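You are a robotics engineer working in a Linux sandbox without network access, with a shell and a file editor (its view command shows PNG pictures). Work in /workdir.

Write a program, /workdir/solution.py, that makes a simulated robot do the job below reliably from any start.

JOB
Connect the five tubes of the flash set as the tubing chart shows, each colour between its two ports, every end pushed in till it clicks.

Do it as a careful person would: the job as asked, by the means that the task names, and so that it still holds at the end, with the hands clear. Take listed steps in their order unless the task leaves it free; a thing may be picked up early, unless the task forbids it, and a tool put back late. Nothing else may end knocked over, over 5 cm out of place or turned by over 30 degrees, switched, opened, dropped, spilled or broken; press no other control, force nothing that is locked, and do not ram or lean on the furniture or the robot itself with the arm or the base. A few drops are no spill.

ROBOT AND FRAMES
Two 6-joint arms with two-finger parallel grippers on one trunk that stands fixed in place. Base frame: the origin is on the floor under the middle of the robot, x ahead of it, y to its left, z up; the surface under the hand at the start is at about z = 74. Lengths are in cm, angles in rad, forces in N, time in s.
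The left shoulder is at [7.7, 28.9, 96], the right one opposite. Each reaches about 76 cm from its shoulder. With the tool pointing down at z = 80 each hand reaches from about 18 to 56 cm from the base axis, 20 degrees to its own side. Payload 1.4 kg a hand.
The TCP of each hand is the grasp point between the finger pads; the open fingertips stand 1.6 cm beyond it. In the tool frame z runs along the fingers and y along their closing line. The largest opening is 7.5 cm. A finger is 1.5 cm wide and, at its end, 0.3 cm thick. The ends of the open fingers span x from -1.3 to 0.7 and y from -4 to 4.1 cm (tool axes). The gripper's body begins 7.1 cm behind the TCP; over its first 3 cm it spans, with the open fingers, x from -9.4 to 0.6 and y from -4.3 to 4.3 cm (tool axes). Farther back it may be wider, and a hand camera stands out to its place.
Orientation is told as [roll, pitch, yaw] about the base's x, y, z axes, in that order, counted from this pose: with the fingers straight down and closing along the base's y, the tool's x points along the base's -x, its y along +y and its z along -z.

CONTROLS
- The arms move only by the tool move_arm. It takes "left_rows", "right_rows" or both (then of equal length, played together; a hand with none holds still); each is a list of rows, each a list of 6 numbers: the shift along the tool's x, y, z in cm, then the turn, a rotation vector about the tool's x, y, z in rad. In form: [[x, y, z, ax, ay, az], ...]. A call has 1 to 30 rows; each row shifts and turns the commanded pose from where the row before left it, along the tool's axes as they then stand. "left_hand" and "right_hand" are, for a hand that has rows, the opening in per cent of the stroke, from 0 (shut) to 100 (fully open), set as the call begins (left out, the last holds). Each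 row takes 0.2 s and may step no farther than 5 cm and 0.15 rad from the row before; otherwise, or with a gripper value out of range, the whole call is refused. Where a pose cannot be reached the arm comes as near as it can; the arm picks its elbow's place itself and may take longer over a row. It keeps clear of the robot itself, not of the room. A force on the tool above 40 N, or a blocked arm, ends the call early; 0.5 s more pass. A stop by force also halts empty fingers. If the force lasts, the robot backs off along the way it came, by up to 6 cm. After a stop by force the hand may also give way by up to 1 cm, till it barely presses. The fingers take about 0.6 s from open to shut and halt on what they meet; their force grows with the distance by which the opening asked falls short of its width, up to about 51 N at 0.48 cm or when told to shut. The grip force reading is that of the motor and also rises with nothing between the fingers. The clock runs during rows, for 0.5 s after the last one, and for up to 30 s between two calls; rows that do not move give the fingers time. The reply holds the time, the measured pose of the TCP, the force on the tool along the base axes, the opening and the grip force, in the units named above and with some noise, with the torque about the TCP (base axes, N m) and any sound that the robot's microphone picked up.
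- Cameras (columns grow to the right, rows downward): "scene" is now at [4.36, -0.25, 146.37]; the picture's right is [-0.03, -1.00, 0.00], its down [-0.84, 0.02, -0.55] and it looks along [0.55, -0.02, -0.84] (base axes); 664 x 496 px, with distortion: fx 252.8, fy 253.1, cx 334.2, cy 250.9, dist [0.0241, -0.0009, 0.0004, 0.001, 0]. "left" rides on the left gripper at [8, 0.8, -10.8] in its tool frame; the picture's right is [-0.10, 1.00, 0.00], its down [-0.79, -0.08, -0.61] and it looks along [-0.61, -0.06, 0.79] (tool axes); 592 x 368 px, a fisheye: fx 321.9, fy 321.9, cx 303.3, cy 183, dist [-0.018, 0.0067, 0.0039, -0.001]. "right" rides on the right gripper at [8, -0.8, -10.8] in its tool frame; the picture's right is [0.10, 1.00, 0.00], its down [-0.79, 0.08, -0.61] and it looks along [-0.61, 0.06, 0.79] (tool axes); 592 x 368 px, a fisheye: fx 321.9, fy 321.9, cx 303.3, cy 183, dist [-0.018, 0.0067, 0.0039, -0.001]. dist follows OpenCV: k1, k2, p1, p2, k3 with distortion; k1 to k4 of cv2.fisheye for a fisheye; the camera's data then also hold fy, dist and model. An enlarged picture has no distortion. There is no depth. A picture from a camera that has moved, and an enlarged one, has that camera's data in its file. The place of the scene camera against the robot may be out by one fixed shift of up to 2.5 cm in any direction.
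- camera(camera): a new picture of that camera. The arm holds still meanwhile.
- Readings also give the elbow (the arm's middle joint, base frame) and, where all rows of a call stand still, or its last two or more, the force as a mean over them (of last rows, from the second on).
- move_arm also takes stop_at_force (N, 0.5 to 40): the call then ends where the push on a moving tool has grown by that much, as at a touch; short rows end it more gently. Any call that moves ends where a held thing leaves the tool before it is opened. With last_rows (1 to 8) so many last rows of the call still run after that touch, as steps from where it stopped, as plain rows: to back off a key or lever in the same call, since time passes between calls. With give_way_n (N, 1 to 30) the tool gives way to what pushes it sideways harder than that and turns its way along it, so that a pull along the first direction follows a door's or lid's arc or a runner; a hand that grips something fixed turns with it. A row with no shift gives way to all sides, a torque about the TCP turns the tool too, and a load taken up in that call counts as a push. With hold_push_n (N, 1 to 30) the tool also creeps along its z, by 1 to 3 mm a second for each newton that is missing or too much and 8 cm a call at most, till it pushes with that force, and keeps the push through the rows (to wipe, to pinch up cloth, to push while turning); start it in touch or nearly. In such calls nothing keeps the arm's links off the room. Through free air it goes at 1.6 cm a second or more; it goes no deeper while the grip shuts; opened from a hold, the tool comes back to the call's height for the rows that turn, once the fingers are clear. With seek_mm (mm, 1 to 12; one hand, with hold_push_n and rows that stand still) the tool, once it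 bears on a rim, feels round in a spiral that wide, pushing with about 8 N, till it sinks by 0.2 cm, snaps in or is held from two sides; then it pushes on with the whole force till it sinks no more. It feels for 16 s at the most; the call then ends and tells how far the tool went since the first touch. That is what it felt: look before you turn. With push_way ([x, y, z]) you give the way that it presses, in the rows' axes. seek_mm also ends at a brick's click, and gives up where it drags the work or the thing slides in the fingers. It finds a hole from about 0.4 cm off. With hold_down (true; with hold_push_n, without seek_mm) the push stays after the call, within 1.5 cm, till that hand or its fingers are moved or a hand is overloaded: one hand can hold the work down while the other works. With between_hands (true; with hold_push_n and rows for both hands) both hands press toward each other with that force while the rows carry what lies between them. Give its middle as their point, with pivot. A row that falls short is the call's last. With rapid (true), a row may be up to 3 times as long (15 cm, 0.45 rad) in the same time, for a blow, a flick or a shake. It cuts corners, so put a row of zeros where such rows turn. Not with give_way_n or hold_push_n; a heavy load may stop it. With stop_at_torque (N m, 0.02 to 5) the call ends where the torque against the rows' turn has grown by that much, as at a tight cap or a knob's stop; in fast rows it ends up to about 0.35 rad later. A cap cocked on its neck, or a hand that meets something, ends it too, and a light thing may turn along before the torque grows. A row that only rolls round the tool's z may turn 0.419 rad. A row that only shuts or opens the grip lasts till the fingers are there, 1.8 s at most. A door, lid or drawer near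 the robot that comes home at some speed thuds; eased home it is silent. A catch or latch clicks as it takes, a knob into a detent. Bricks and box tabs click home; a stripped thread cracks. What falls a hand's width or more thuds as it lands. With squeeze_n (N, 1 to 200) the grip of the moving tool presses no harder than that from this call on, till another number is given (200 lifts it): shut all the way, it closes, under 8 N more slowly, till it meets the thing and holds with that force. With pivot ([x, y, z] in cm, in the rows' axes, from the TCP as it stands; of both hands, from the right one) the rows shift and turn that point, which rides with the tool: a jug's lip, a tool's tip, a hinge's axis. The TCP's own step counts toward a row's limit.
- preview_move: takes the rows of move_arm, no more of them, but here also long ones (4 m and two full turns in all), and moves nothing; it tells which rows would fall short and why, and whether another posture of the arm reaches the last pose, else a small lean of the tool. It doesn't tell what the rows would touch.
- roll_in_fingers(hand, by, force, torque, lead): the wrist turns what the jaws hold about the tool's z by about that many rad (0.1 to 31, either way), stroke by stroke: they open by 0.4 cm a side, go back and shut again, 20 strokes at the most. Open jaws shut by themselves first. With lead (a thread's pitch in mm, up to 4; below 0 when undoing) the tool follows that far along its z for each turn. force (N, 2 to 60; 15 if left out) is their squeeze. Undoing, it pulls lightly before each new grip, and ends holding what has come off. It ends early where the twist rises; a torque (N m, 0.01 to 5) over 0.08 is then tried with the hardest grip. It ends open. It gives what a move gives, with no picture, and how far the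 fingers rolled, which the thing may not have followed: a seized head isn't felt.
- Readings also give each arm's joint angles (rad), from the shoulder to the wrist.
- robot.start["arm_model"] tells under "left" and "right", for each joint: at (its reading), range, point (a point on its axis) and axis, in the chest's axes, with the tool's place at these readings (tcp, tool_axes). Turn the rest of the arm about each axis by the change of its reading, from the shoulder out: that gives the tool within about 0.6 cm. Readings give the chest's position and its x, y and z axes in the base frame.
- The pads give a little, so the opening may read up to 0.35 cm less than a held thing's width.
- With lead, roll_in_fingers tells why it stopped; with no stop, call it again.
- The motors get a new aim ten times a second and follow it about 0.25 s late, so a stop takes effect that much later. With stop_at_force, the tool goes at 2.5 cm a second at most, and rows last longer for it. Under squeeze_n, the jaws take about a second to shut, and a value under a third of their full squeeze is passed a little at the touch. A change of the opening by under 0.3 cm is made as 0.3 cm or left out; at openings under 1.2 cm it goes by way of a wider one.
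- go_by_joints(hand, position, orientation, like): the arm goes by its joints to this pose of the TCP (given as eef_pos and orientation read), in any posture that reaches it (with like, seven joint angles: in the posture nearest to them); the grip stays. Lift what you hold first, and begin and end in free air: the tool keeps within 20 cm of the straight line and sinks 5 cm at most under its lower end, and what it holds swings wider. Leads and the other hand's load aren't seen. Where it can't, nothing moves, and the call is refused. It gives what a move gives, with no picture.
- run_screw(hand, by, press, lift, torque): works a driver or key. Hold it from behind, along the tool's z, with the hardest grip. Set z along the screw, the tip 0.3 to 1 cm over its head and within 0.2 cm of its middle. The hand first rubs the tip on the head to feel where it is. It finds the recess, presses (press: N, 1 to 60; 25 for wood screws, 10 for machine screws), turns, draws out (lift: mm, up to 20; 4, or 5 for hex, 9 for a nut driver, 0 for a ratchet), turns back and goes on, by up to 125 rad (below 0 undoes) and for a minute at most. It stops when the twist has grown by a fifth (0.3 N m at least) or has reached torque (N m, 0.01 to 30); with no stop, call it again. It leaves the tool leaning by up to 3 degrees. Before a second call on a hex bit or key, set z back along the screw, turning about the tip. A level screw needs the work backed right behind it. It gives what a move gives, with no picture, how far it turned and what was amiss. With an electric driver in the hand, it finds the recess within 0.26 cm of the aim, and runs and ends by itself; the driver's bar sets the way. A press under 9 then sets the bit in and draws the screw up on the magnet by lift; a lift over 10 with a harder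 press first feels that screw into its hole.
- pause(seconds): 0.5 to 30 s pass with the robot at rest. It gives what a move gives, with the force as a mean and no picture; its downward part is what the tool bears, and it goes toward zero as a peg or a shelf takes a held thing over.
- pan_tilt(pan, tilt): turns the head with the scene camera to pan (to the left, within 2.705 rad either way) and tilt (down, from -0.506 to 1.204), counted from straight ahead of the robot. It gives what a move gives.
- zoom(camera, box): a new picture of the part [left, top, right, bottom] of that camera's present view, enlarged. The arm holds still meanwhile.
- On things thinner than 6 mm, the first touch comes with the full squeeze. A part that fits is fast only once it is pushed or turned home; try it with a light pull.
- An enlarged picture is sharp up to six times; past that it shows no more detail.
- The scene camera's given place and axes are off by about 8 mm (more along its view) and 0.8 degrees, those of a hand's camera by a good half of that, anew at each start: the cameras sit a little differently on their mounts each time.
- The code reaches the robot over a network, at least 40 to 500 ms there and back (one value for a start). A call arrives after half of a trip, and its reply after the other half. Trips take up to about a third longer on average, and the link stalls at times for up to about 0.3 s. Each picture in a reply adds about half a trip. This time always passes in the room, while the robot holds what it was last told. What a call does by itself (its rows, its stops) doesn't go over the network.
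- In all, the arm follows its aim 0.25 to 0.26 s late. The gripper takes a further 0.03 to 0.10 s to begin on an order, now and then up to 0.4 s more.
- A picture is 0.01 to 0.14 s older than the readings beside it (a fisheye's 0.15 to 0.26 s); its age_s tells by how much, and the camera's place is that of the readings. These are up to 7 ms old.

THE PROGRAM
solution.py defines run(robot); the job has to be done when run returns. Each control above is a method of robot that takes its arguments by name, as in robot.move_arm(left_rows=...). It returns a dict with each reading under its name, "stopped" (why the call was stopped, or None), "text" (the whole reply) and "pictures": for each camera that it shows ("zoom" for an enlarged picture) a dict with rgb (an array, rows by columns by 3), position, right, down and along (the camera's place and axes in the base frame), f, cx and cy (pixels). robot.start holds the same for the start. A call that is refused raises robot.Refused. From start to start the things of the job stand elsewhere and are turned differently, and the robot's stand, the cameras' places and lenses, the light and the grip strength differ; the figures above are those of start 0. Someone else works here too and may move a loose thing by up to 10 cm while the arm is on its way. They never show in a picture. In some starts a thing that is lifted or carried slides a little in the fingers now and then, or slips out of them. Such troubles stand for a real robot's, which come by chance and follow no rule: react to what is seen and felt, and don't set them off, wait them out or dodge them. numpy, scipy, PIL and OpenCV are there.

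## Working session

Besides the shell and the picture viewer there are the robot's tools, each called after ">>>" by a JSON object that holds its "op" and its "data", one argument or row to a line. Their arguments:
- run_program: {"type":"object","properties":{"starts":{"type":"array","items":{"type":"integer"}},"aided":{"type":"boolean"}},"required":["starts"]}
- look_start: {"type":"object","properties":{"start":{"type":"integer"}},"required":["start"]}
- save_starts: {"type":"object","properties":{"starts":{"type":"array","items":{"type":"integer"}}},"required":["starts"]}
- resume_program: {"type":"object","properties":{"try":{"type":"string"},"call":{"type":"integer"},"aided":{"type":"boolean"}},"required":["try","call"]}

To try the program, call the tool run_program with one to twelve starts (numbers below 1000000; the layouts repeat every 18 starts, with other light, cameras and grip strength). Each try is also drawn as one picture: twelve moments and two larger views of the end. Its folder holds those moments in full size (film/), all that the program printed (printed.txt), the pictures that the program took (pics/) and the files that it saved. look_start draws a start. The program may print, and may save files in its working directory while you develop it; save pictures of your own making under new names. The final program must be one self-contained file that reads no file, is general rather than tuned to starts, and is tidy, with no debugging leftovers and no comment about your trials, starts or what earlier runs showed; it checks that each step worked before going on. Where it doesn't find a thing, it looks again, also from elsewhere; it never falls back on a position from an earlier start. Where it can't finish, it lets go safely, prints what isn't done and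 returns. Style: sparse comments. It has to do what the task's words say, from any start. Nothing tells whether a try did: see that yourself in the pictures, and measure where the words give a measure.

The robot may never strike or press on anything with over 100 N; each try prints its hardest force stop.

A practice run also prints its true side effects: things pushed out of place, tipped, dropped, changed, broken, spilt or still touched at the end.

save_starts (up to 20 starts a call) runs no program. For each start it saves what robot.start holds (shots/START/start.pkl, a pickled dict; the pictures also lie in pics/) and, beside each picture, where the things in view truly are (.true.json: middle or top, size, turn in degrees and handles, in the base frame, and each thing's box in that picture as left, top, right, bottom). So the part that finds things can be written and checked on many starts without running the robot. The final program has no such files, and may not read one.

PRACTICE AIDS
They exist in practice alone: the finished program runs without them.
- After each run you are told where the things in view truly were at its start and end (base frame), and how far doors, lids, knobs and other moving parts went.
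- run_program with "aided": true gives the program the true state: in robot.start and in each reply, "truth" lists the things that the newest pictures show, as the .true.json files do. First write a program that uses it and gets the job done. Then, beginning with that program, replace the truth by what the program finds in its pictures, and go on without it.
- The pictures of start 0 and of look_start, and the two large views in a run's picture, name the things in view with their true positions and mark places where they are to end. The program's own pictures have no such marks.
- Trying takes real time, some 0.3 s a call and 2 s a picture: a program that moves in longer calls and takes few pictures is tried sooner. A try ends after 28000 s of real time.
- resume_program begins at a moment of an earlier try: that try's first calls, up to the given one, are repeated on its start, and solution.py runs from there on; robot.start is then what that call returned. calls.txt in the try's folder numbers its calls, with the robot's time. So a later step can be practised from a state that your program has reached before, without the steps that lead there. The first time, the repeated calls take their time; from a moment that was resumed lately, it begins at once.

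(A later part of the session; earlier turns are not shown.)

View /workdir/tmp/m0.png

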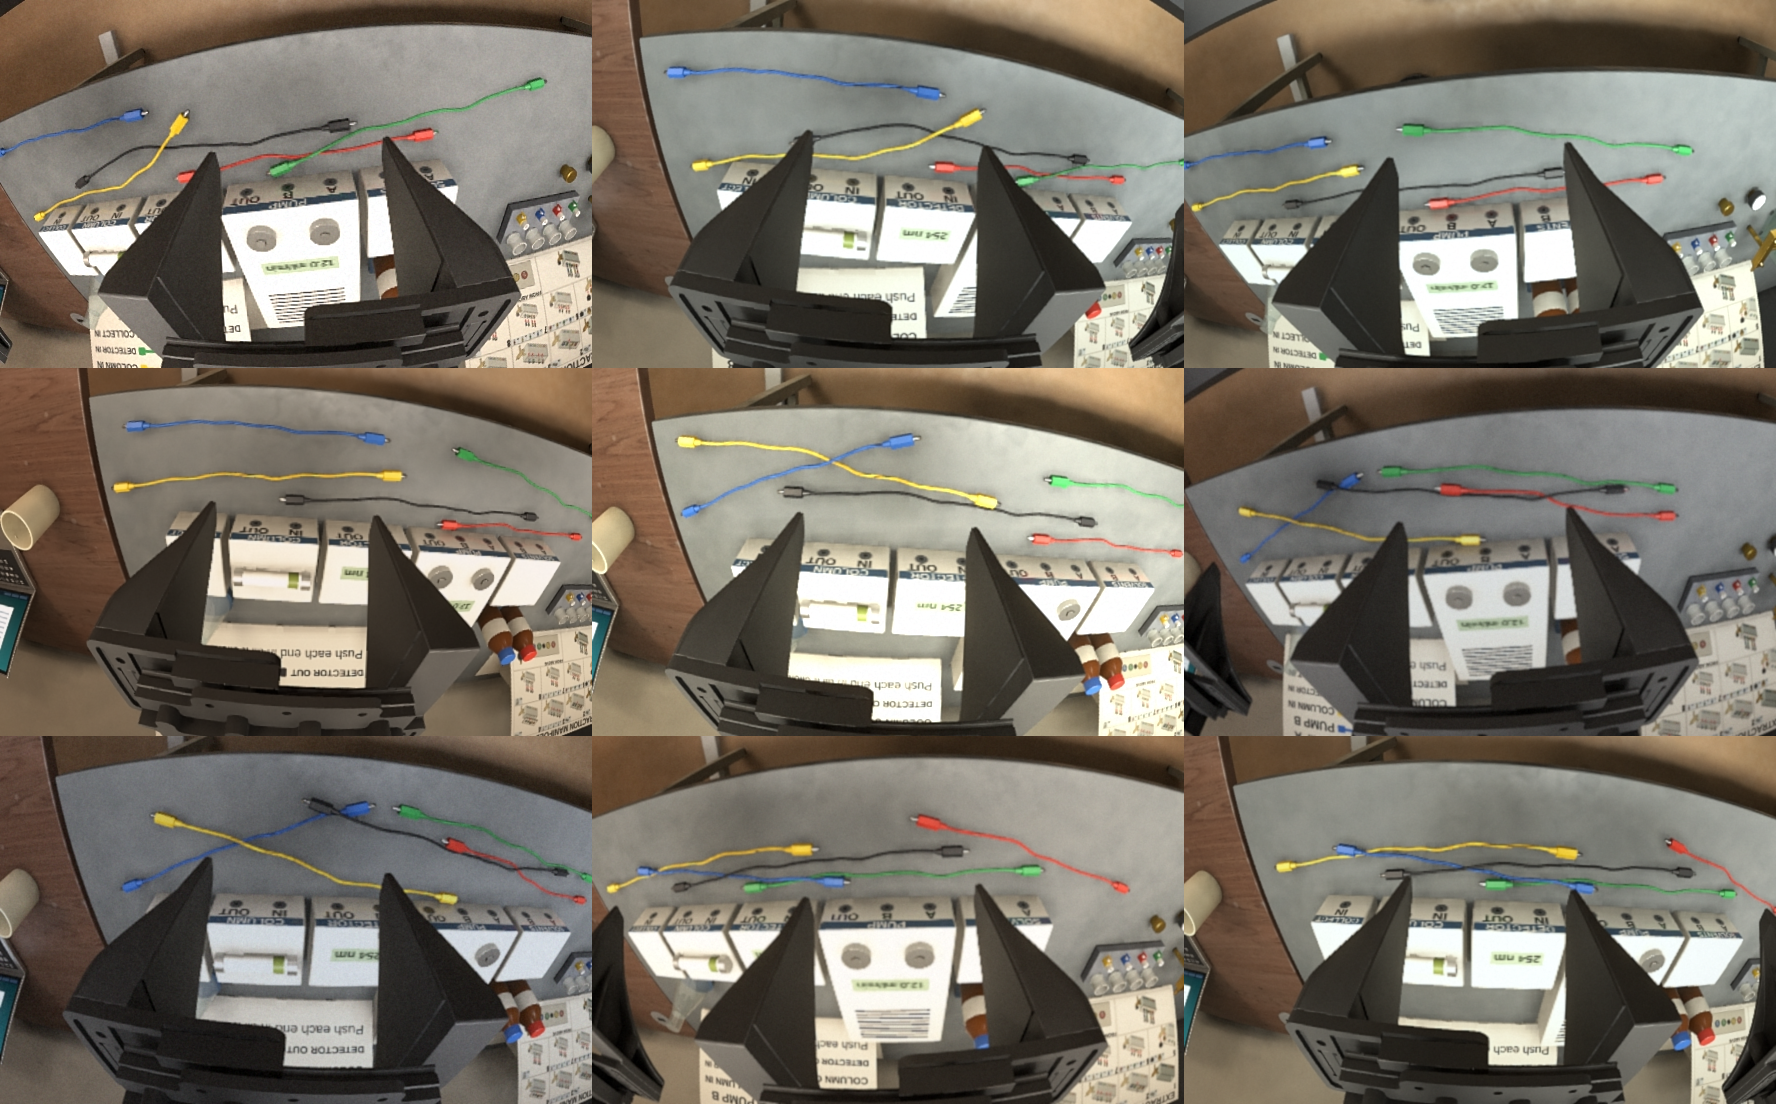

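```bash
cd /workdir; cat > solution.py <<'EOF'
import numpy as np, pickle, time, os, sys
from scipy.spatial.transform import Rotation as Rot
R0=np.diag([-1.,1.,-1.])
def ori(rpy): return Rot.from_euler('xyz',rpy).as_matrix()@R0
def rows_to(p,R,p1,R1,step=4.0,turn=0.13):
    rv=Rot.from_matrix(R.T@R1).as_rotvec()
    n=int(max(1,np.ceil(np.linalg.norm(p1-p)/step),np.ceil(np.linalg.norm(rv)/turn)))
    out=[];Rc=R
    for i in range(n):
        out.append(list(Rc.T@(p1-p)/n)+list(rv/n)); Rc=Rc@Rot.from_rotvec(rv/n).as_matrix()
    return [[float(v) for v in r] for r in out]
def run(robot):
    print([m for m in dir(robot) if not m.startswith('_')], os.getcwd(), sys.version)
    st=robot.start
    P={h:(np.array(st[h+'_eef_pos']),ori(st[h+'_orientation'])) for h in('left','right')}
    def go(h,p,rpy,**k):
        p=np.array(p,float);R=ori(rpy)
        t=time.time()
        r=robot.move_arm(**{h+'_rows':rows_to(*P[h],p,R)},**k);P[h]=(p,R)
        print('GO',h,p,rpy,time.time()-t,list(r['pictures']));print(r['text']);return r
    go('left',[25,45,100],[0,0,0]);r=go('right',[25,-45,100],[0,0,0])
    print({k:v for k,v in r.items() if k not in('pictures','text')})
    r=robot.camera(camera='scene');print(r['text'],list(r.keys()))
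    for box in ([230,170,340,280],[330,170,440,280],[320,100,470,220],[160,190,500,320]):
        r=robot.zoom(camera='scene',box=box);print(r['text'],{k:(v.shape if k=='rgb' else v) for k,v in r['pictures']['zoom'].items()})
    go('left',[35,12,88],[0,-0.5,0])
    robot.camera(camera='left')
    go('left',[42,12,80],[0,-0.5,0])
    robot.camera(camera='left')
    r=robot.zoom(camera='left',box=[200,100,400,260]);print(r['text'],{k:(v.shape if k=='rgb' else v) for k,v in r['pictures']['zoom'].items()})
    go('right',[35,-14,88],[0,-0.5,0])
    go('right',[42,-14,80],[0,-0.5,0],right_hand=20)
    robot.camera(camera='right')
    robot.zoom(camera='right',box=[200,100,400,260])
    robot.zoom(camera='scene',box=[160,190,500,320])
EOF
```

```text
(no output)
```

>>> {"op": "run_program", "data": {
  "starts": [0],
  "aided": true
}}

```text
start 0: the program ran to its end; ended at 17 s after 17 calls; force stops 0; side effects: none; picture: runs/003_start0/film.png
truly, at the start (base frame, cm): red tube middle [45.2, 10.8, 74.3]; red tube end middle [44.2, 26.8, 74.6], turned -175.0 degrees; red tube end middle [46.0, -5.2, 74.6], turned -180.0 degrees; blue tube middle [35.2, -25.5, 74.3]; blue tube end middle [35.6, -9.5, 74.6], turned 179.0 degrees; blue tube end middle [34.9, -41.5, 74.6], turned 179.0 degrees; yellow tube middle [45.6, -21.2, 74.3]; yellow tube end middle [38.0, -3.6, 74.7], turned -51.0 degrees; yellow tube end middle [49.5, -40.4, 74.6], turned -169.0 degrees; green tube middle [41.9, 26.0, 74.3]; green tube end middle [37.7, 44.4, 74.6], turned -167.0 degrees; green tube end middle [46.7, 7.8, 74.7], turned -73.0 degrees; black tube middle [41.8, -4.2, 74.3]; black tube end middle [41.6, 15.9, 74.6], turned -174.0 degrees; black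 tube end middle [44.0, -24.0, 74.6], turned -161.0 degrees
truly, at the end (base frame, cm): red tube middle [45.2, 10.8, 74.3]; red tube end middle [44.2, 26.8, 74.6], turned -175.0 degrees; red tube end middle [46.0, -5.2, 74.6], turned -180.0 degrees; blue tube middle [35.2, -25.5, 74.3]; blue tube end middle [35.6, -9.5, 74.6], turned 179.0 degrees; blue tube end middle [34.9, -41.5, 74.6], turned 179.0 degrees; yellow tube middle [45.6, -21.2, 74.3]; yellow tube end middle [38.0, -3.6, 74.7], turned -51.0 degrees; yellow tube end middle [49.5, -40.4, 74.6], turned -169.0 degrees; green tube middle [41.9, 26.0, 74.3]; green tube end middle [37.7, 44.4, 74.6], turned -167.0 degrees; green tube end middle [46.7, 7.8, 74.7], turned -73.0 degrees; black tube middle [41.8, -4.2, 74.3]; black tube end middle [41.6, 15.9, 74.6], turned -174.0 degrees; black tube end middle [44.0, -24.0, 74.6], turned -161.0 degrees; stopcock middle [61.3, 47.1, 76.9], turned -90.0 degrees
, -45.02, 99.96]
right_orientation: [-0.005, 0.002, -0.005]
right_contact_force: [-0.4, 0.5, -1.0]
right_torque: [-0.03, -0.02, -0.03]
right_finger_gap: 7.49
right_grip_force: 0.1
right_joint angles: [-0.571, 0.021, 0.0, 1.726, 1.393, 1.576, -0.565]
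right_elbow: [8.1, -31.4, 122.4]
left joints allow a turn about the tool's z of: [2.618, -1.571]
chest position: [-0.01, -0.0, 96.0]
chest axes: [[1.0, 0.0, 0.0], [0.0, 1.0, 0.0], [0.0, 0.0, 1.0]]
head pan, tilt: [-0.028, 0.991]
2.79 times; it has an f, cx and cy of its own {'position': array([29.94, 12.87, 85.75]), 'right': array([0.0812, 0.9957, 0.045 ]), 'down': array([ 0.3986, -0.0739,  0.9142]), 'along': array([ 0.9135, -0.0562, -0.4028]), 'f': 897.7, 'cx': 306.2, 'cy': 305.1, 'age_s': 0.173, 'rgb': (592, 592, 3)}
GO right [ 35. -14.  88.] [0, -0.5, 0] 1.2360563278198242 []
time_s: 14.1
left_eef_pos: [42.08, 12.2, 80.08]
left_orientation: [-0.002, -0.499, 0.003]
left_contact_force: [-1.2, 0.5, 0.7]
left_torque: [0.04, -0.05, -0.03]
left_finger_gap: 7.49
left_grip_force: 0.1
left_joint angles: [0.508, 0.471, 0.0, 2.03, 0.195, 1.806, 0.459]
left_elbow: [18.2, 23.19, 119.5]
right_eef_pos: [34.95, -13.93, 88.03]
right_orientation: [-0.004, -0.492, 0.005]
right_contact_force: [-2.3, -1.8, 0.0]
right_torque: [-0.01, 0.02, -0.01]
right_finger_gap: 7.49
right_grip_force: 0.0
right_joint angles: [0.572, 0.072, 0.0, 2.183, 0.464, 1.831, 0.511]
right_elbow: [9.19, -27.9, 122.3]
right joints allow a turn about the tool's z of: [1.571, -2.618]
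chest position: [-0.01, -0.0, 96.0]
chest axes: [[1.0, 0.0, 0.0], [0.0, 1.0, 0.0], [0.0, 0.0, 1.0]]
head pan, tilt: [-0.028, 0.991]
GO right [ 42. -14.  80.] [0, -0.5, 0] 0.6823110580444336 []
time_s: 15.4
left_eef_pos: [42.08, 12.2, 80.08]
left_orientation: [-0.002, -0.499, 0.003]
left_contact_force: [-0.6, 0.4, 1.0]
left_torque: [-0.02, 0.02, 0.02]
left_finger_gap: 7.49
left_grip_force: 0.1
left_joint angles: [0.508, 0.471, 0.0, 2.03, 0.195, 1.806, 0.459]
left_elbow: [18.2, 23.19, 119.5]
right_eef_pos: [41.78, -14.1, 80.04]
right_orientation: [-0.005, -0.497, -0.003]
right_contact_force: [-2.0, -0.9, 2.0]
right_torque: [-0.03, 0.04, 0.0]
right_finger_gap: 1.48
right_grip_force: 0.1
right_joint angles: [0.468, 0.44, 0.0, 2.084, 0.169, 1.794, 0.422]
right_elbow: [17.79, -23.99, 119.89]
right joints allow a turn about the tool's z of: [1.571, -2.618]
chest position: [-0.01, -0.0, 96.0]
chest axes: [[1.0, 0.0, 0.0], [0.0, 1.0, 0.0], [0.0, 0.0, 1.0]]
head pan, tilt: [-0.028, 0.991]
```

```bash
cd /workdir; ls -R runs/003_start0; cat runs/003_start0/calls.txt; head -c 5000 runs/003_start0/printed.txt
```

```text
runs/003_start0:
calls.txt
film
film.png
pics
printed.txt
solution.py

runs/003_start0/film:
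00_0s.png
01_0s.png
02_5s.png
03_5s.png
04_5s.png
05_11s.png
06_11s.png
07_16s.png
08_16s.png
09_16s.png
10_17s.png
11_17s.png

runs/003_start0/pics:
000_left.json
000_left.png
000_right.json
000_right.png
000_scene.json
000_scene.png
003_scene.json
003_scene.png
004_zoom.json
004_zoom.png
005_zoom.json
005_zoom.png
006_zoom.json
006_zoom.png
007_zoom.json
007_zoom.png
009_left.json
009_left.png
012_left.json
012_left.png
013_zoom.json
013_zoom.png
016_right.json
016_right.png
017_zoom.json
017_zoom.png
019_zoom.json
019_zoom.png
1 2.5 s move_arm
2 4.8 s move_arm
3 5.0 s camera
4 5.4 s zoom
5 5.7 s zoom
6 6.0 s zoom
7 6.3 s zoom
8 9.2 s move_arm
9 9.4 s camera
10 10.9 s move_arm
11 11.1 s camera
12 11.4 s zoom
13 14.1 s move_arm
14 15.4 s move_arm
15 15.7 s camera
16 16.0 s zoom
17 16.3 s zoom
['Refused', 'start'] /workdir/runs/003_start0 3.13.15 (main, Aug  5 2026, 12:25:43) [GCC 15.3.0]
GO left [ 25.  45. 100.] [0, 0, 0] 1.490243673324585 []
time_s: 2.5
left_eef_pos: [25.02, 45.13, 100.04]
left_orientation: [0.009, -0.005, -0.002]
left_contact_force: [-1.3, -0.8, -0.3]
left_torque: [0.03, 0.03, -0.02]
left_finger_gap: 7.49
left_grip_force: 0.0
left_joint angles: [-0.571, 0.019, 0.0, 1.726, 1.389, 1.574, -0.572]
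left_elbow: [8.09, 31.33, 122.42]
right_eef_pos: [29.5, -15.56, 99.23]
right_orientation: [0.003, 0.002, 0.004]
right_contact_force: [-0.5, -0.4, -0.3]
right_torque: [-0.04, 0.0, 0.01]
right_finger_gap: 7.49
right_grip_force: 0.0
right_joint angles: [0.476, 0.161, 0.0, 1.602, 1.377, 1.567, 0.473]
right_elbow: [11.49, -27.11, 122.1]
left joints allow a turn about the tool's z of: [1.396, -2.793]
chest position: [-0.01, -0.0, 96.0]
chest axes: [[1.0, 0.0, 0.0], [0.0, 1.0, 0.0], [0.0, 0.0, 1.0]]
head pan, tilt: [-0.028, 0.991]
GO right [ 25. -45. 100.] [0, 0, 0] 1.207240343093872 []
time_s: 4.8
left_eef_pos: [24.97, 45.16, 100.06]
left_orientation: [0.007, -0.004, 0.0]
left_contact_force: [-1.2, -1.6, -0.6]
left_torque: [0.0, 0.02, 0.01]
left_finger_gap: 7.49
left_grip_force: 0.1
left_joint angles: [-0.572, 0.019, 0.0, 1.724, 1.389, 1.574, -0.572]
left_elbow: [8.1, 31.39, 122.4]
right_eef_pos: [24.89, -45.02, 99.96]
right_orientation: [-0.005, 0.004, -0.004]
right_contact_force: [-0.9, 0.5, -0.6]
right_torque: [-0.03, 0.02, -0.03]
right_finger_gap: 7.49
right_grip_force: 0.1
right_joint angles: [-0.571, 0.021, 0.0, 1.728, 1.393, 1.578, -0.567]
right_elbow: [8.1, -31.4, 122.4]
right joints allow a turn about the tool's z of: [2.793, -1.396]
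chest position: [-0.01, -0.0, 96.0]
chest axes: [[1.0, 0.0, 0.0], [0.0, 1.0, 0.0], [0.0, 0.0, 1.0]]
head pan, tilt: [-0.028, 0.991]
{'stopped': None, 'time_s': 4.8, 'left_eef_pos': [24.97, 45.16, 100.06], 'left_orientation': [0.007, -0.004, 0.0], 'left_contact_force': [-1.2, -1.6, -0.6], 'left_torque': [0.0, 0.02, 0.01], 'left_finger_gap': 7.49, 'left_grip_force': 0.1, 'left_joint angles': [-0.572, 0.019, 0.0, 1.724, 1.389, 1.574, -0.572], 'left_elbow': [8.1, 31.39, 122.4], 'right_eef_pos': [24.89, -45.02, 99.96], 'right_orientation': [-0.005, 0.004, -0.004], 'right_contact_force': [-0.9, 0.5, -0.6], 'right_torque': [-0.03, 0.02, -0.03], 'right_finger_gap': 7.49, 'right_grip_force': 0.1, 'right_joint angles': [-0.571, 0.021, 0.0, 1.728, 1.393, 1.578, -0.567], 'right_elbow': [8.1, -31.4, 122.4], "right joints allow a turn about the tool's z of": [2.793, -1.396], 'chest position': [-0.01, -0.0, 96.0], 'chest axes': [[1.0, 0.0, 0.0], [0.0, 1.0, 0.0], [0.0, 0.0, 1.0]], 'head pan, tilt': [-0.028, 0.991], 'truth': [{'name': 'red tube', 'centre': [45.2, 10.8, 74.3], 'corners': [[45.9, -3.0, 74.6], [44.4, 24.7, 74.6], [44.4, 24.7, 74.6], [45.9, -3.0, 74.6]], 'top_z': 74.6}, {'name': 'red tube end', 'centre': [44.2, 26.8, 74.6], 'size': [1.3, 1.5, 4.5], 'yaw': -175.0, 'tilt': 90, 'foot_top_z': [74.0, 75.3]}, {'name': 'red tube end', 'centre': [46.0, -5.2, 74.6], 'size': [1.3, 1.5, 4.5], 'yaw': -180.0, 'tilt': 90, 'foot_top_z': [74.0, 75.3]}, {'name': 'blue tube', 'centre': [35.2, -25.5, 74.3], 'corners': [[35.6, -11.7, 74.6], [35.6, -11.7, 74.6], [34.9, -39.4, 74.6], [34.9, -39.4, 74.6]], 'top_z': 74.6}, {'name': 'blue tube end', 'centre': [35.6, -9.5, 74.6], 'size': [1.3, 1.5, 4.5], 'yaw': 179.0, 'tilt': 90, 'foot_top_z': [74.0, 75.3]}, {'name': 'blue tube end', 'centre': [34.9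, -41.5, 74.6], 'size': [1.3, 1.5, 4.5], 'yaw': 179.0, 'tilt': 90, 'foot_top_z': [74.0, 75.3]}, {'name': 'yellow tube', 'centre': [45.6, -21.2, 74.3], 'corners': [[49.0, -38.3, 74.6], [39.4, -5.2, 74.8], [39.4, -5.2, 74.8], [49.0, -38.3, 74.6]], 'top_z': 74.8}, {'name': 'yellow tube end', 'centre': [38.0, -3.6, 74.7], 'size': [1.3, 1.5, 4.5], 'yaw': -51.0, 'tilt': 88, 'foot_top_z': [74.0, 75.4]}, {'name': 'yellow tube end', 'centre': [49.5, -40.4, 74.6], 'size': [1.3, 1.5, 4.5], 'yaw': -169.0, 'tilt': 90, 'foot_top_z': [74.0, 75.3]}, {'name': 'green tube', 'centre': [41.9, 26.0, 74.3], 'corners': [[46.1, 9.8, 74.8], [38.2, 42.4, 74.6], [38.2, 42.4, 74.6], [46.1, 9.8, 74.8]], 'top_z': 74.8}, {'name': 'green tube end', 'centre': [37.7, 44.4, 74.6], 'size': [1.3, 1.5, 4.5], 'yaw': -167.0, 'tilt': 90, 'foot_top_z': [74.0, 75.3]}, {'name': 'green tube end', 'centre': [46.7, 7.8, 74.7], 'size': [1.3, 1.5, 4.5], 'yaw': -73.0, 'tilt': 88, 'foot_top_z': [74.0, 75.4]}, {'name': 'black tube', 'centre': [41.8, -4.2, 74.3], 'corners': [[43.3, -22.0, 74.6], [41.8, 13.8, 74.6], [41.8, 13.8, 74.6], [43.3, -22.0, 74.6]], 'top_z': 74.6}, {'name': 'black tube end', 'centre': [41.6, 15.9, 74.6], 'size': [1.3, 1.5, 4.5], 'yaw': -174.0, 'tilt': 90, 'foot_top_z': [74.0, 75.3]}, {'name': 'black tube end', 'centre': [44.0, -24.0, 74.6], 'size': [1.3, 1.5, 4.5], 'yaw': -161.0, 'tilt': 90, 'foot_top_z': [74.0, 75.3]}, {'name': 'mug', 'centre': [49.0, -65.0, 77.7], 'size': [11.6, 7.8, 9.5], 'yaw': -50.0, 'tilt': 0, 'f
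```

View /workdir/runs/003_start0/film.png

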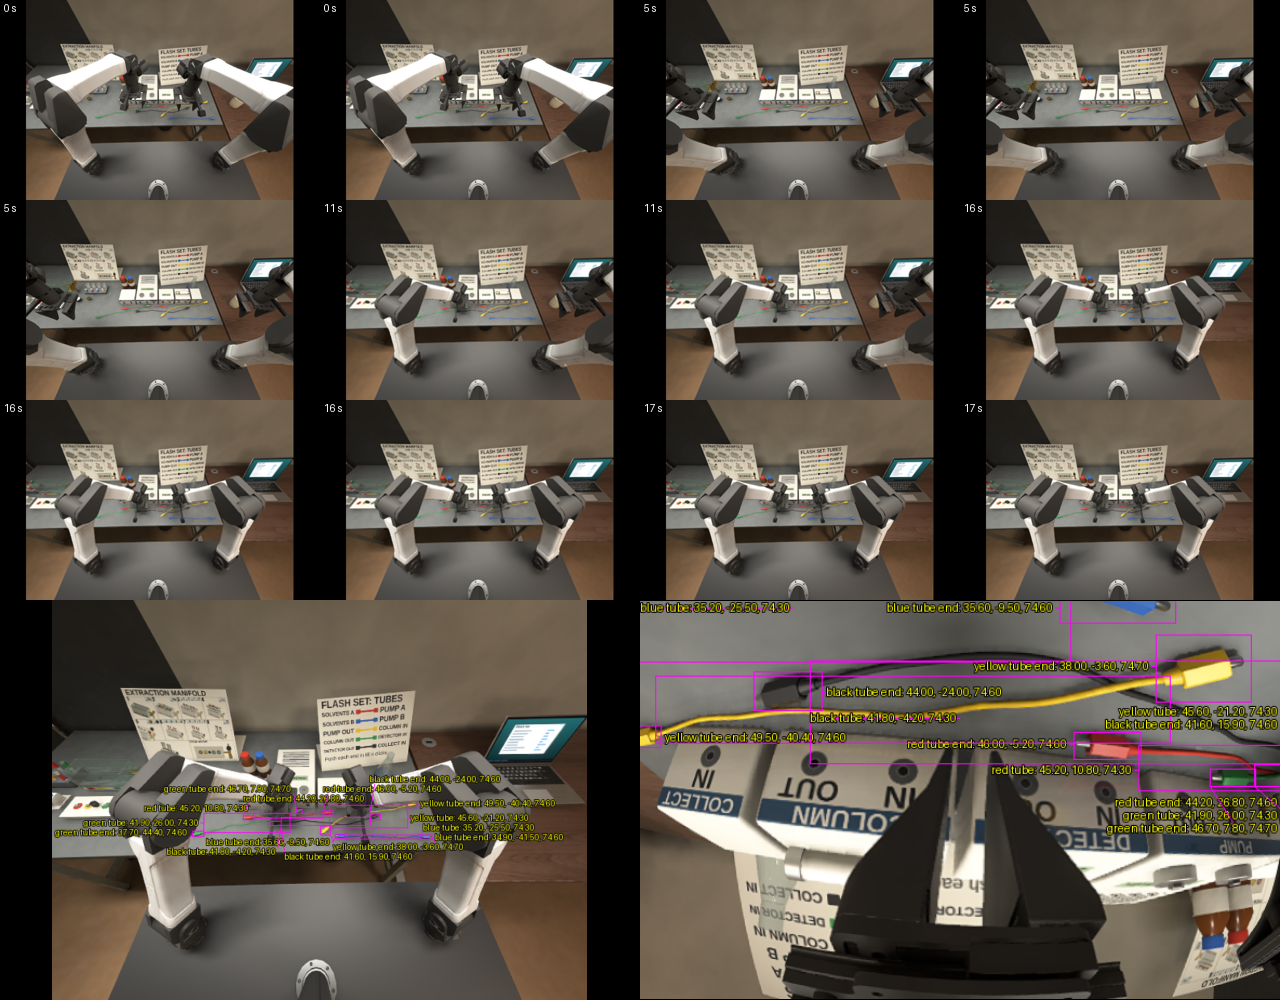

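```bash
cd /workdir; cat > mont.py <<'EOF'
import sys
from PIL import Image, ImageDraw
def mont(files,out,cols=3,scale=1.0,rot=False):
    ims=[Image.open(f).convert('RGB') for f in files]
    if rot: ims=[i.rotate(180) for i in ims]
    ims=[i.resize((int(i.width*scale),int(i.height*scale)),Image.LANCZOS) for i in ims]
    w=max(i.width for i in ims);h=max(i.height for i in ims)
    W=Image.new('RGB',(w*min(cols,len(ims)),h*((len(ims)+cols-1)//cols)))
    for k,i in enumerate(ims):
        ImageDraw.Draw(i).text((3,3),files[k].split('/')[-1],fill=(255,0,255))
        W.paste(i,((k%cols)*w,(k//cols)*h))
    W.save(out)
if __name__=='__main__':
    a=sys.argv
    mont(a[4:],'/workdir/tmp/m.png',int(a[1]),float(a[2]),a[3]=='r')
EOF
cd runs/003_start0/pics; python3 /workdir/mont.py 2 1 n 004_zoom.png 005_zoom.png 006_zoom.png 007_zoom.png; cp /workdir/tmp/m.png /workdir/tmp/m0.png;  python3 /workdir/mont.py 3 1 r 009_left.png 012_left.png 016_right.png 013_zoom.png 017_zoom.png; cat 004_zoom.json 007_zoom.json; grep -n times ../printed.txt | cut -c1-300
```

```text
{"position": [4.36, -0.25, 146.37], "right": [-0.0277, -0.9996, 0.0], "down": [-0.8363, 0.0231, -0.5478], "along": [0.5476, -0.0152, -0.8366], "f": 1147.6, "cx": 554.6, "cy": 366.1, "age_s": 0.109}{"position": [4.36, -0.25, 146.37], "right": [-0.0276, -0.9996, 0.0], "down": [-0.8363, 0.0231, -0.5478], "along": [0.5476, -0.0151, -0.8366], "f": 498.9, "cx": 340.6, "cy": 240.9, "age_s": 0.115}48:4.54 times; it has an f, cx and cy of its own {'position': array([  4.36,  -0.25, 146.37]), 'right': array([-0.0277, -0.9996,  0.    ]), 'down': array([-0.8363,  0.0231, -0.5478]), 'along': array([ 0.5476, -0.0152, -0.8366]), 'f': 1147.6, 'cx': 554.6, 'cy': 366.1, 'age_s': 0.109, 'rgb': (498, 664
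49:4.54 times; it has an f, cx and cy of its own {'position': array([  4.36,  -0.25, 146.37]), 'right': array([-0.0276, -0.9996,  0.    ]), 'down': array([-0.8363,  0.0231, -0.5478]), 'along': array([ 0.5476, -0.0151, -0.8366]), 'f': 1147.6, 'cx': 102.7, 'cy': 366.1, 'age_s': 0.106, 'rgb': (498, 664
50:4.19 times; it has an f, cx and cy of its own {'position': array([  4.36,  -0.25, 146.37]), 'right': array([-0.0276, -0.9996,  0.    ]), 'down': array([-0.8363,  0.0231, -0.5478]), 'along': array([ 0.5476, -0.0151, -0.8366]), 'f': 1058.3, 'cx': 79.8, 'cy': 626.2, 'age_s': 0.127, 'rgb': (498, 664,
51:1.97 times; it has an f, cx and cy of its own {'position': array([  4.36,  -0.25, 146.37]), 'right': array([-0.0276, -0.9996,  0.    ]), 'down': array([-0.8363,  0.0231, -0.5478]), 'along': array([ 0.5476, -0.0151, -0.8366]), 'f': 498.9, 'cx': 340.6, 'cy': 240.9, 'age_s': 0.115, 'rgb': (498, 664,
96:2.79 times; it has an f, cx and cy of its own {'position': array([29.94, 12.87, 85.75]), 'right': array([0.0812, 0.9957, 0.045 ]), 'down': array([ 0.3986, -0.0739,  0.9142]), 'along': array([ 0.9135, -0.0562, -0.4028]), 'f': 897.7, 'cx': 306.2, 'cy': 305.1, 'age_s': 0.173, 'rgb': (592, 592, 3)}
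```

View /workdir/tmp/m0.png

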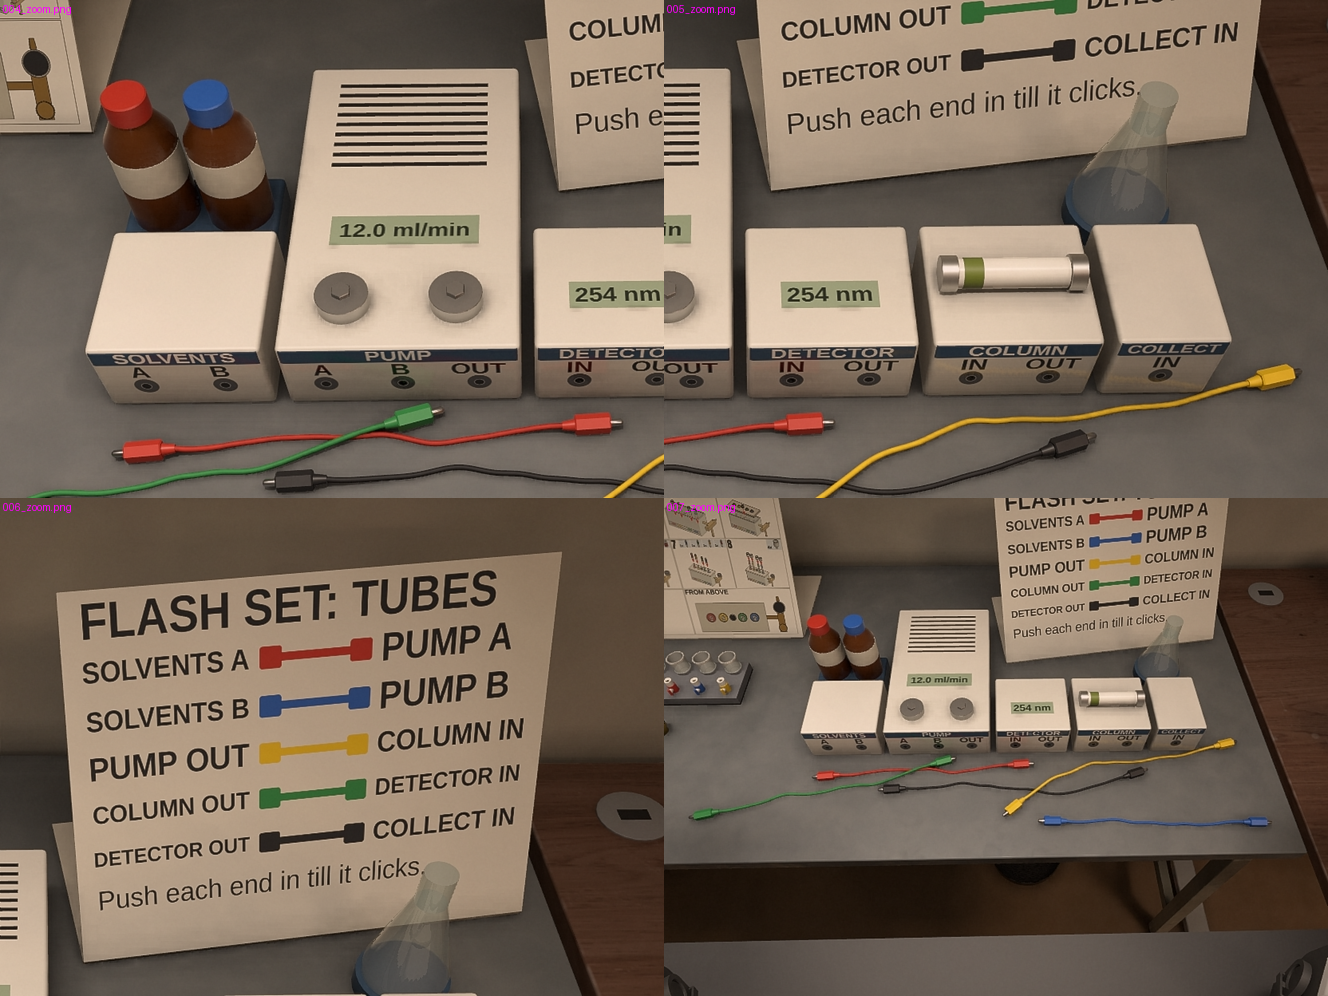

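View /workdir/tmp/m.png

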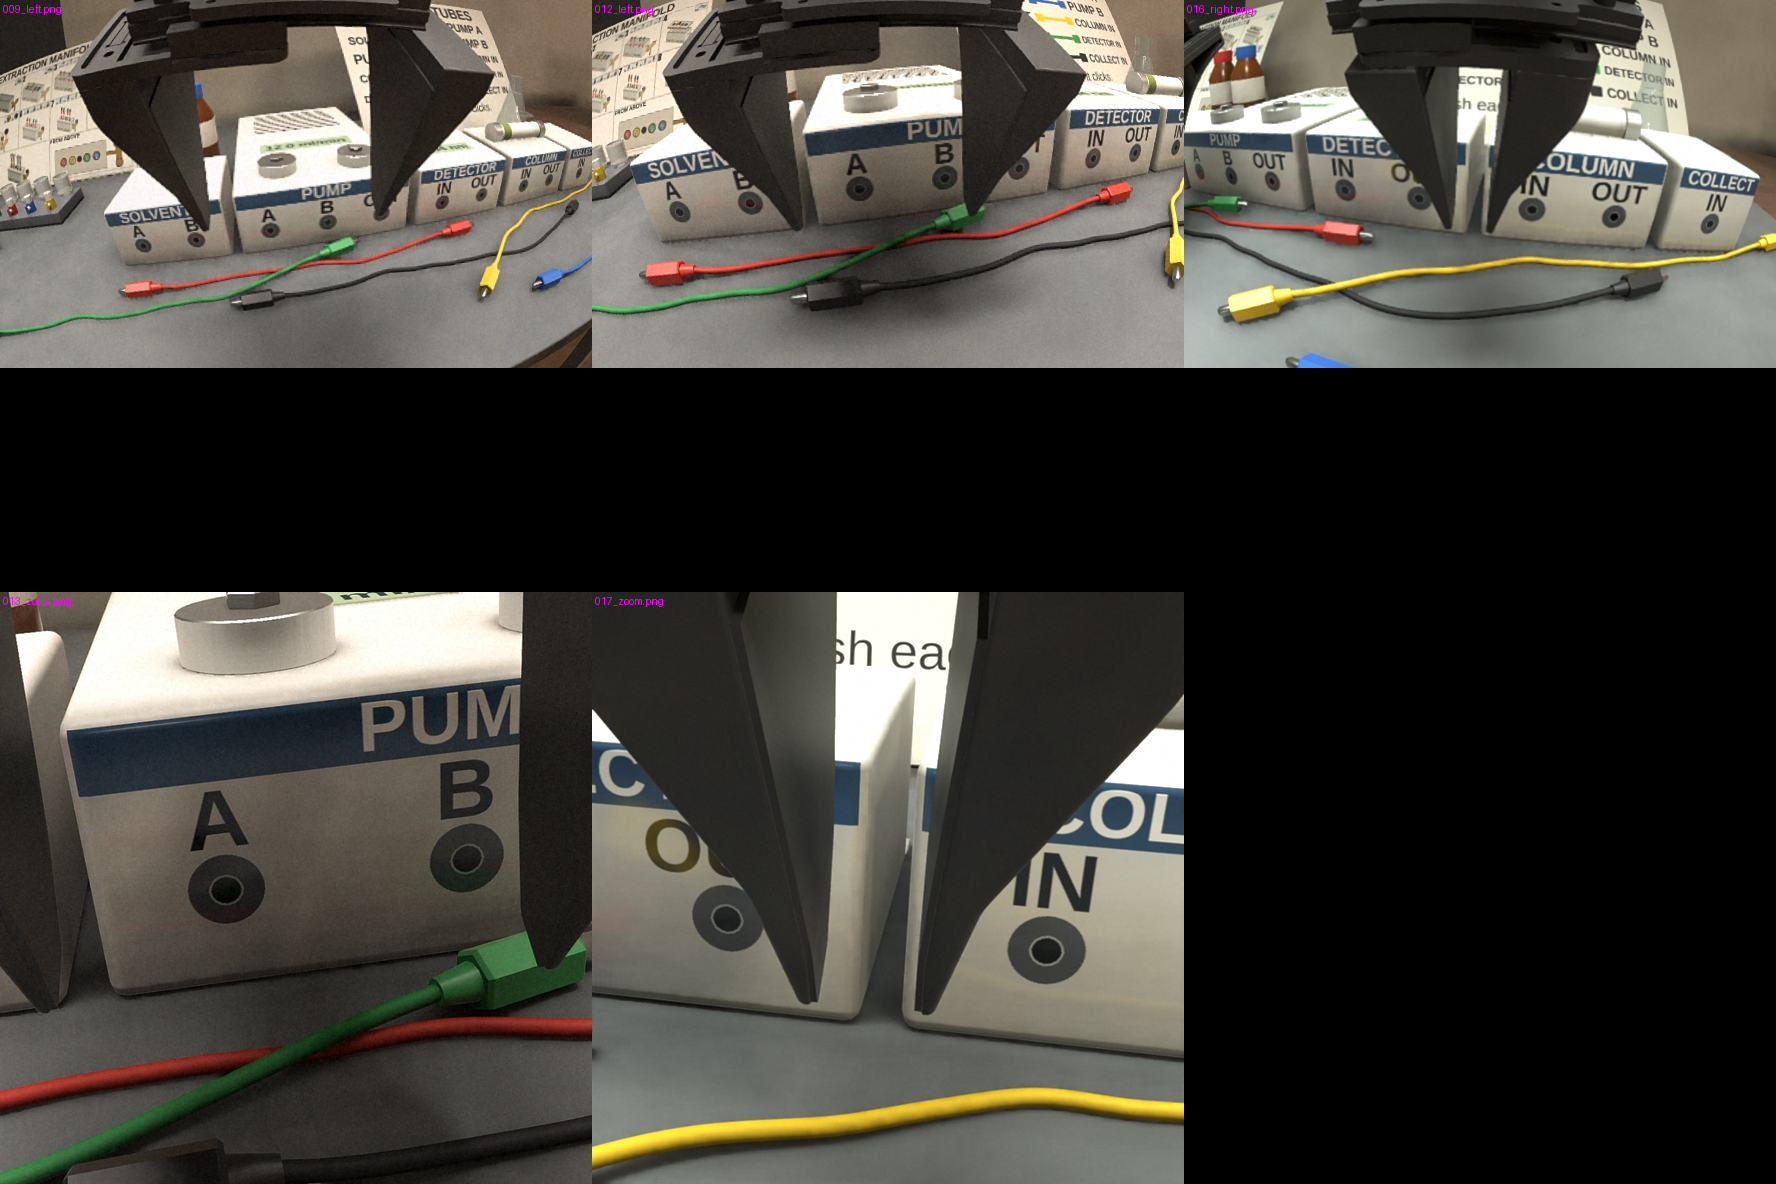

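```bash
cd /workdir; cat > base.py <<'EOF'
import numpy as np, cv2, pickle, time, os, sys, json
from scipy.spatial.transform import Rotation as Rot
R0=np.diag([-1.,1.,-1.])
def ori(rpy): return Rot.from_euler('xyz',rpy).as_matrix()@R0
def rpy_of(R): return Rot.from_matrix(R@R0.T).as_euler('xyz')
def rot(v): return cv2.Rodrigues(np.asarray(v,float))[0]
def rvec(R): return Rot.from_matrix(R).as_rotvec()
def unit(v): v=np.asarray(v,float); return v/np.linalg.norm(v)
def yt(yaw,tilt): return rot([0,0,yaw])@rot([0,-tilt,0])@R0
def rows_to(p,R,p1,R1,step=4.0,turn=0.13):
    rv=rvec(R.T@R1)
    n=int(max(1,np.ceil(np.linalg.norm(p1-p)/step),np.ceil(np.linalg.norm(rv)/turn)))
    out=[];Rc=R
    for i in range(n):
        out.append(list(Rc.T@(p1-p)/n)+list(rv/n)); Rc=Rc@rot(rv/n)
    return [[float(v) for v in r] for r in out]
J=[0,1,3,4,5,6]
class Kin:
    def __init__(s,st,h):
        m=st['arm_model'][h]
        s.at=np.array(m['at'])[J];s.rng=np.array(m['range'])[J]
        s.pt=np.array(m['point'])[J]+np.array(st['chest position']);s.ax=np.array([unit(a) for a in np.array(m['axis'])[J]])
        s.tcp=np.array(m['tcp'])+np.array(st['chest position']);s.R=Rot.from_matrix(np.array(m['tool_axes']).T).as_matrix()
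    def fk(s,q,full=False):
        R=np.eye(3);t=np.zeros(3);P=[];A=[]
        for i in range(6):
            P.append(R@s.pt[i]+t);A.append(R@s.ax[i])
            Ri=rot(s.ax[i]*(q[i]-s.at[i]))
            t=R@(s.pt[i]-Ri@s.pt[i])+t;R=R@Ri
        p=R@s.tcp+t
        if full: return p,R@s.R,np.array(P),np.array(A)
        return p,R@s.R
    def ik(s,p,R,q=None,it=60):
        q=s.at.copy() if q is None else np.array(q,float)
        for k in range(it):
            p0,Rc,P,A=s.fk(q,True)
            e=np.r_[p-p0,20*cv2.Rodrigues(R@Rc.T)[0].ravel()]
            if np.linalg.norm(e)<0.01:break
            Jm=np.vstack([np.cross(A,p0-P).T,20*A.T])
            dq=np.linalg.solve(Jm.T@Jm+0.5*np.eye(6),Jm.T@e)
            dq*=min(1,0.4/np.abs(dq).max())
            q=np.clip(q+dq,s.rng[:,0],s.rng[:,1])
        return q,np.linalg.norm(e)
def cam_R(pic): return np.array([pic['right'],pic['down'],pic['along']],float).T
def proj_cam(pic,X):
    X=np.asarray(X,float);x=X[...,0]/X[...,2];y=X[...,1]/X[...,2]
    m=pic.get('model');d=pic.get('dist')
    if m=='fisheye':
        r=np.hypot(X[...,0],X[...,1])+1e-12;th=np.arctan2(r,X[...,2]);t2=th*th
        k=th*(1+t2*(d[0]+t2*(d[1]+t2*(d[2]+t2*d[3]))))/r
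        x=X[...,0]*k;y=X[...,1]*k
    elif m=='radial':
        r2=x*x+y*y;k=1+r2*(d[0]+r2*(d[1]+r2*d[4]))
        x,y=x*k+2*d[2]*x*y+d[3]*(r2+2*x*x),y*k+d[2]*(r2+2*y*y)+2*d[3]*x*y
    return np.stack([pic['f']*x+pic['cx'],pic.get('fy',pic['f'])*y+pic['cy']],-1)
def proj(pic,X): return proj_cam(pic,(np.asarray(X,float)-pic['position'])@cam_R(pic))
def rays_cam(pic,uv):
    uv=np.asarray(uv,float);sh=uv.shape[:-1]
    K=np.array([[pic['f'],0,pic['cx']],[0,pic.get('fy',pic['f']),pic['cy']],[0,0,1]])
    u=uv.reshape(-1,1,2);m=pic.get('model')
    if m=='fisheye': n=cv2.fisheye.undistortPoints(u,K,np.array(pic['dist'],float))
    else: n=cv2.undistortPoints(u,K,np.array(pic['dist'],float) if m else None)
    d=np.c_[n.reshape(-1,2),np.ones(len(n))]
    return (d/np.linalg.norm(d,axis=1,keepdims=True)).reshape(*sh,3)
def rays(pic,uv): return rays_cam(pic,uv)@cam_R(pic).T
def on_z(pic,uv,z):
    d=rays(pic,uv);p=np.asarray(pic['position'])
    return p+d*((z-p[2])/d[...,2])[...,None]
def box_for(pic,X):
    u=proj(pic,X);h,w=pic['rgb'].shape[:2]
    return [int(max(0,u[:,0].min())),int(max(0,u[:,1].min())),int(min(w,u[:,0].max()+1)),int(min(h,u[:,1].max()+1))]
class Bot:
    def __init__(s,robot):
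        s.r=robot;st=robot.start;s.last=st;s.log=[];s.n=0
        s.P={h:(np.array(st[h+'_eef_pos']),ori(st[h+'_orientation'])) for h in('left','right')}
    def pose(s,h): return np.array(s.last[h+'_eef_pos']),ori(s.last[h+'_orientation'])
    def q(s,h): return np.array(s.last[h+'_joint angles'])[J]
    def note(s,r):
        if 'left_eef_pos' in r: s.last=r
        return r
    def go(s,h,p,R,step=4.0,turn=0.13,still=0,**k):
        p=np.array(p,float)
        rows=rows_to(*s.P[h],p,R,step,turn)+[[0.]*6]*still
        while rows:
            r=s.note(s.r.move_arm(**{h+'_rows':rows[:30]},**k));rows=rows[30:]
        s.P[h]=(p,R)
        if r['stopped']: print('STOP',r['stopped']); s.P[h]=s.pose(h)
        return r
    def both(s,pl,Rl,pr,Rr):
        a=rows_to(*s.P['left'],np.array(pl,float),Rl);b=rows_to(*s.P['right'],np.array(pr,float),Rr)
        n=max(len(a),len(b));z=[[0.]*6]
        r=s.note(s.r.move_arm(left_rows=a+z*(n-len(a)),right_rows=b+z*(n-len(b))))
        s.P={'left':(np.array(pl,float),Rl),'right':(np.array(pr,float),Rr)};return r
    def keep(s,r,key,tag):
        p=r['pictures'][key];s.n+=1
        d=dict(p);d['tag']=tag;d['read']={k:v for k,v in s.last.items() if k not in('pictures','text')};d['truth']=r.get('truth')
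        d['rgb']=cv2.imencode('.png',p['rgb'][...,::-1])[1]
        os.makedirs('k',exist_ok=True);pickle.dump(d,open(f'k/{s.n:03d}_{tag}.pkl','wb'))
        return p
    def cam(s,c,tag=''): return s.keep(s.r.camera(camera=c),c,c+tag)
    def zoom(s,c,box,tag=''): return s.keep(s.r.zoom(camera=c,box=[int(b) for b in box]),'zoom',c+'z'+tag)
def load(f):
    d=pickle.load(open(f,'rb'));d['rgb']=cv2.imdecode(d['rgb'],1)[...,::-1].copy();return d
EOF
cat > solution.py <<'EOF'
import sys; sys.path.insert(0,'/workdir')
from base import *
def run(robot):
    b=Bot(robot)
    pickle.dump({k:v for k,v in robot.start.items() if k!='pictures'},open('start.pkl','wb'))
    b.both([20,50,101],yt(0.5,0),[20,-50,101],yt(-0.5,0))
    sc=b.cam('scene')
    for y in (38,0,-38):
        b.zoom('scene',box_for(sc,[[x,y+d,74] for x in(29,58) for d in(-22,22)]),'tab')
    for y in (20,0,-20):
        b.zoom('scene',box_for(sc,[[x,y+d,76] for x in(46,58) for d in(-16,16)]),'set')
    b.zoom('scene',box_for(sc,[[75,y,z] for y in(10,-45) for z in(78,108)]),'chart')
EOF
python3 - <<'EOF'
import sys; sys.path.insert(0,'/workdir')
from base import *
st=pickle.load(open('/workdir/shots/0/start.pkl','rb'))
k=Kin(st,'left')
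print(k.fk(np.array([0.508, 0.471, 0.0, 2.03, 0.195, 1.806, 0.459])[J]), rpy_of(k.fk(np.array([0.508, 0.471, 0.0, 2.03, 0.195, 1.806, 0.459])[J])[1]))
# feasible yaw ranges for the left hand
for tilt in (0,0.35,0.52,0.7):
  print('tilt',tilt)
  for x in (33,40,47):
    row=[]
    for y in (-30,-20,-10,0,10,20,30,40,55):
        q0,e=k.ik(np.array([x,y,75.2]),yt(np.arctan2(y-30,x-6),tilt))
        lim=[]
        for sg in(-1,1):
            q=q0;a=np.arctan2(y-30,x-6)
            while abs(a)<4:
                q2,e=k.ik(np.array([x,y,75.2]),yt(a+sg*0.05,tilt),q,25)
                if e>0.1:break
                q=q2;a+=sg*0.05
            lim.append(int(np.degrees(a)))
        row.append(f'{y}:{lim}')
    print(x,' '.join(row))
EOF
```

```text
(array([42.09871822, 12.15562968, 80.08901678]), array([[-8.77472902e-01, -3.71739501e-03,  4.79611808e-01],
       [-4.45052411e-03,  9.99990020e-01, -3.91684276e-04],
       [-4.79605565e-01, -2.47821626e-03, -8.77480689e-01]])) [-0.00282423 -0.50020515  0.00507194]
tilt 0
33 -30:[-65, -65] -20:[-61, -61] -10:[-176, 64] 0:[-171, 75] 10:[-159, 86] 20:[-143, 102] 30:[-126, 126] 40:[-102, 143] 55:[-80, 165]
40 -30:[-60, -60] -20:[-55, -55] -10:[-49, -49] 0:[-161, 81] 10:[-153, 92] 20:[-139, 106] 30:[-123, 123] 40:[-106, 139] 55:[-86, 159]
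47 -30:[-55, -55] -20:[-50, -50] -10:[-44, -44] 0:[-36, -36] 10:[-146, 94] 20:[-136, 109] 30:[-123, 123] 40:[-109, 136] 55:[-88, 151]
tilt 0.35
33 -30:[-65, -65] -20:[-98, -24] -10:[-170, 58] 0:[-162, 66] 10:[-148, 75] 20:[-132, 91] 30:[-111, 111] 40:[-91, 132] 55:[-71, 157]
40 -30:[-60, -60] -20:[-55, -55] -10:[-152, 53] 0:[-156, 73] 10:[-145, 84] 20:[-128, 95] 30:[-111, 111] 40:[-95, 128] 55:[-78, 150]
47 -30:[-55, -55] -20:[-50, -50] -10:[-70, -18] 0:[-150, 78] 10:[-140, 88] 20:[-128, 100] 30:[-114, 114] 40:[-100, 128] 55:[-83, 145]
tilt 0.52
33 -30:[-65, -65] -20:[-124, 1] -10:[-164, 52] 0:[-156, 60] 10:[-142, 69] 20:[-126, 85] 30:[-105, 105] 40:[-85, 126] 55:[-63, 148]
40 -30:[-60, -60] -20:[-87, -24] -10:[-141, 42] 0:[-150, 67] 10:[-139, 78] 20:[-122, 89] 30:[-105, 105] 40:[-89, 122] 55:[-72, 145]
47 -30:[-55, -55] -20:[-50, -50] -10:[-104, 15] 0:[-139, 66] 10:[-134, 82] 20:[-122, 95] 30:[-108, 108] 40:[-95, 122] 55:[-77, 140]
tilt 0.7
33 -30:[-71, -60] -20:[-130, 7] -10:[-159, 47] 0:[-148, 52] 10:[-136, 63] 20:[-117, 77] 30:[-97, 97] 40:[-77, 117] 55:[-57, 143]
40 -30:[-60, -60] -20:[-110, -1] -10:[-138, 39] 0:[-144, 61] 10:[-130, 69] 20:[-116, 83] 30:[-100, 100] 40:[-83, 116] 55:[-63, 136]
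47 -30:[-55, -55] -20:[-76, -24] -10:[-113, 24] 0:[-130, 58] 10:[-129, 77] 20:[-113, 86] 30:[-100, 100] 40:[-86, 113] 55:[-71, 134]
```

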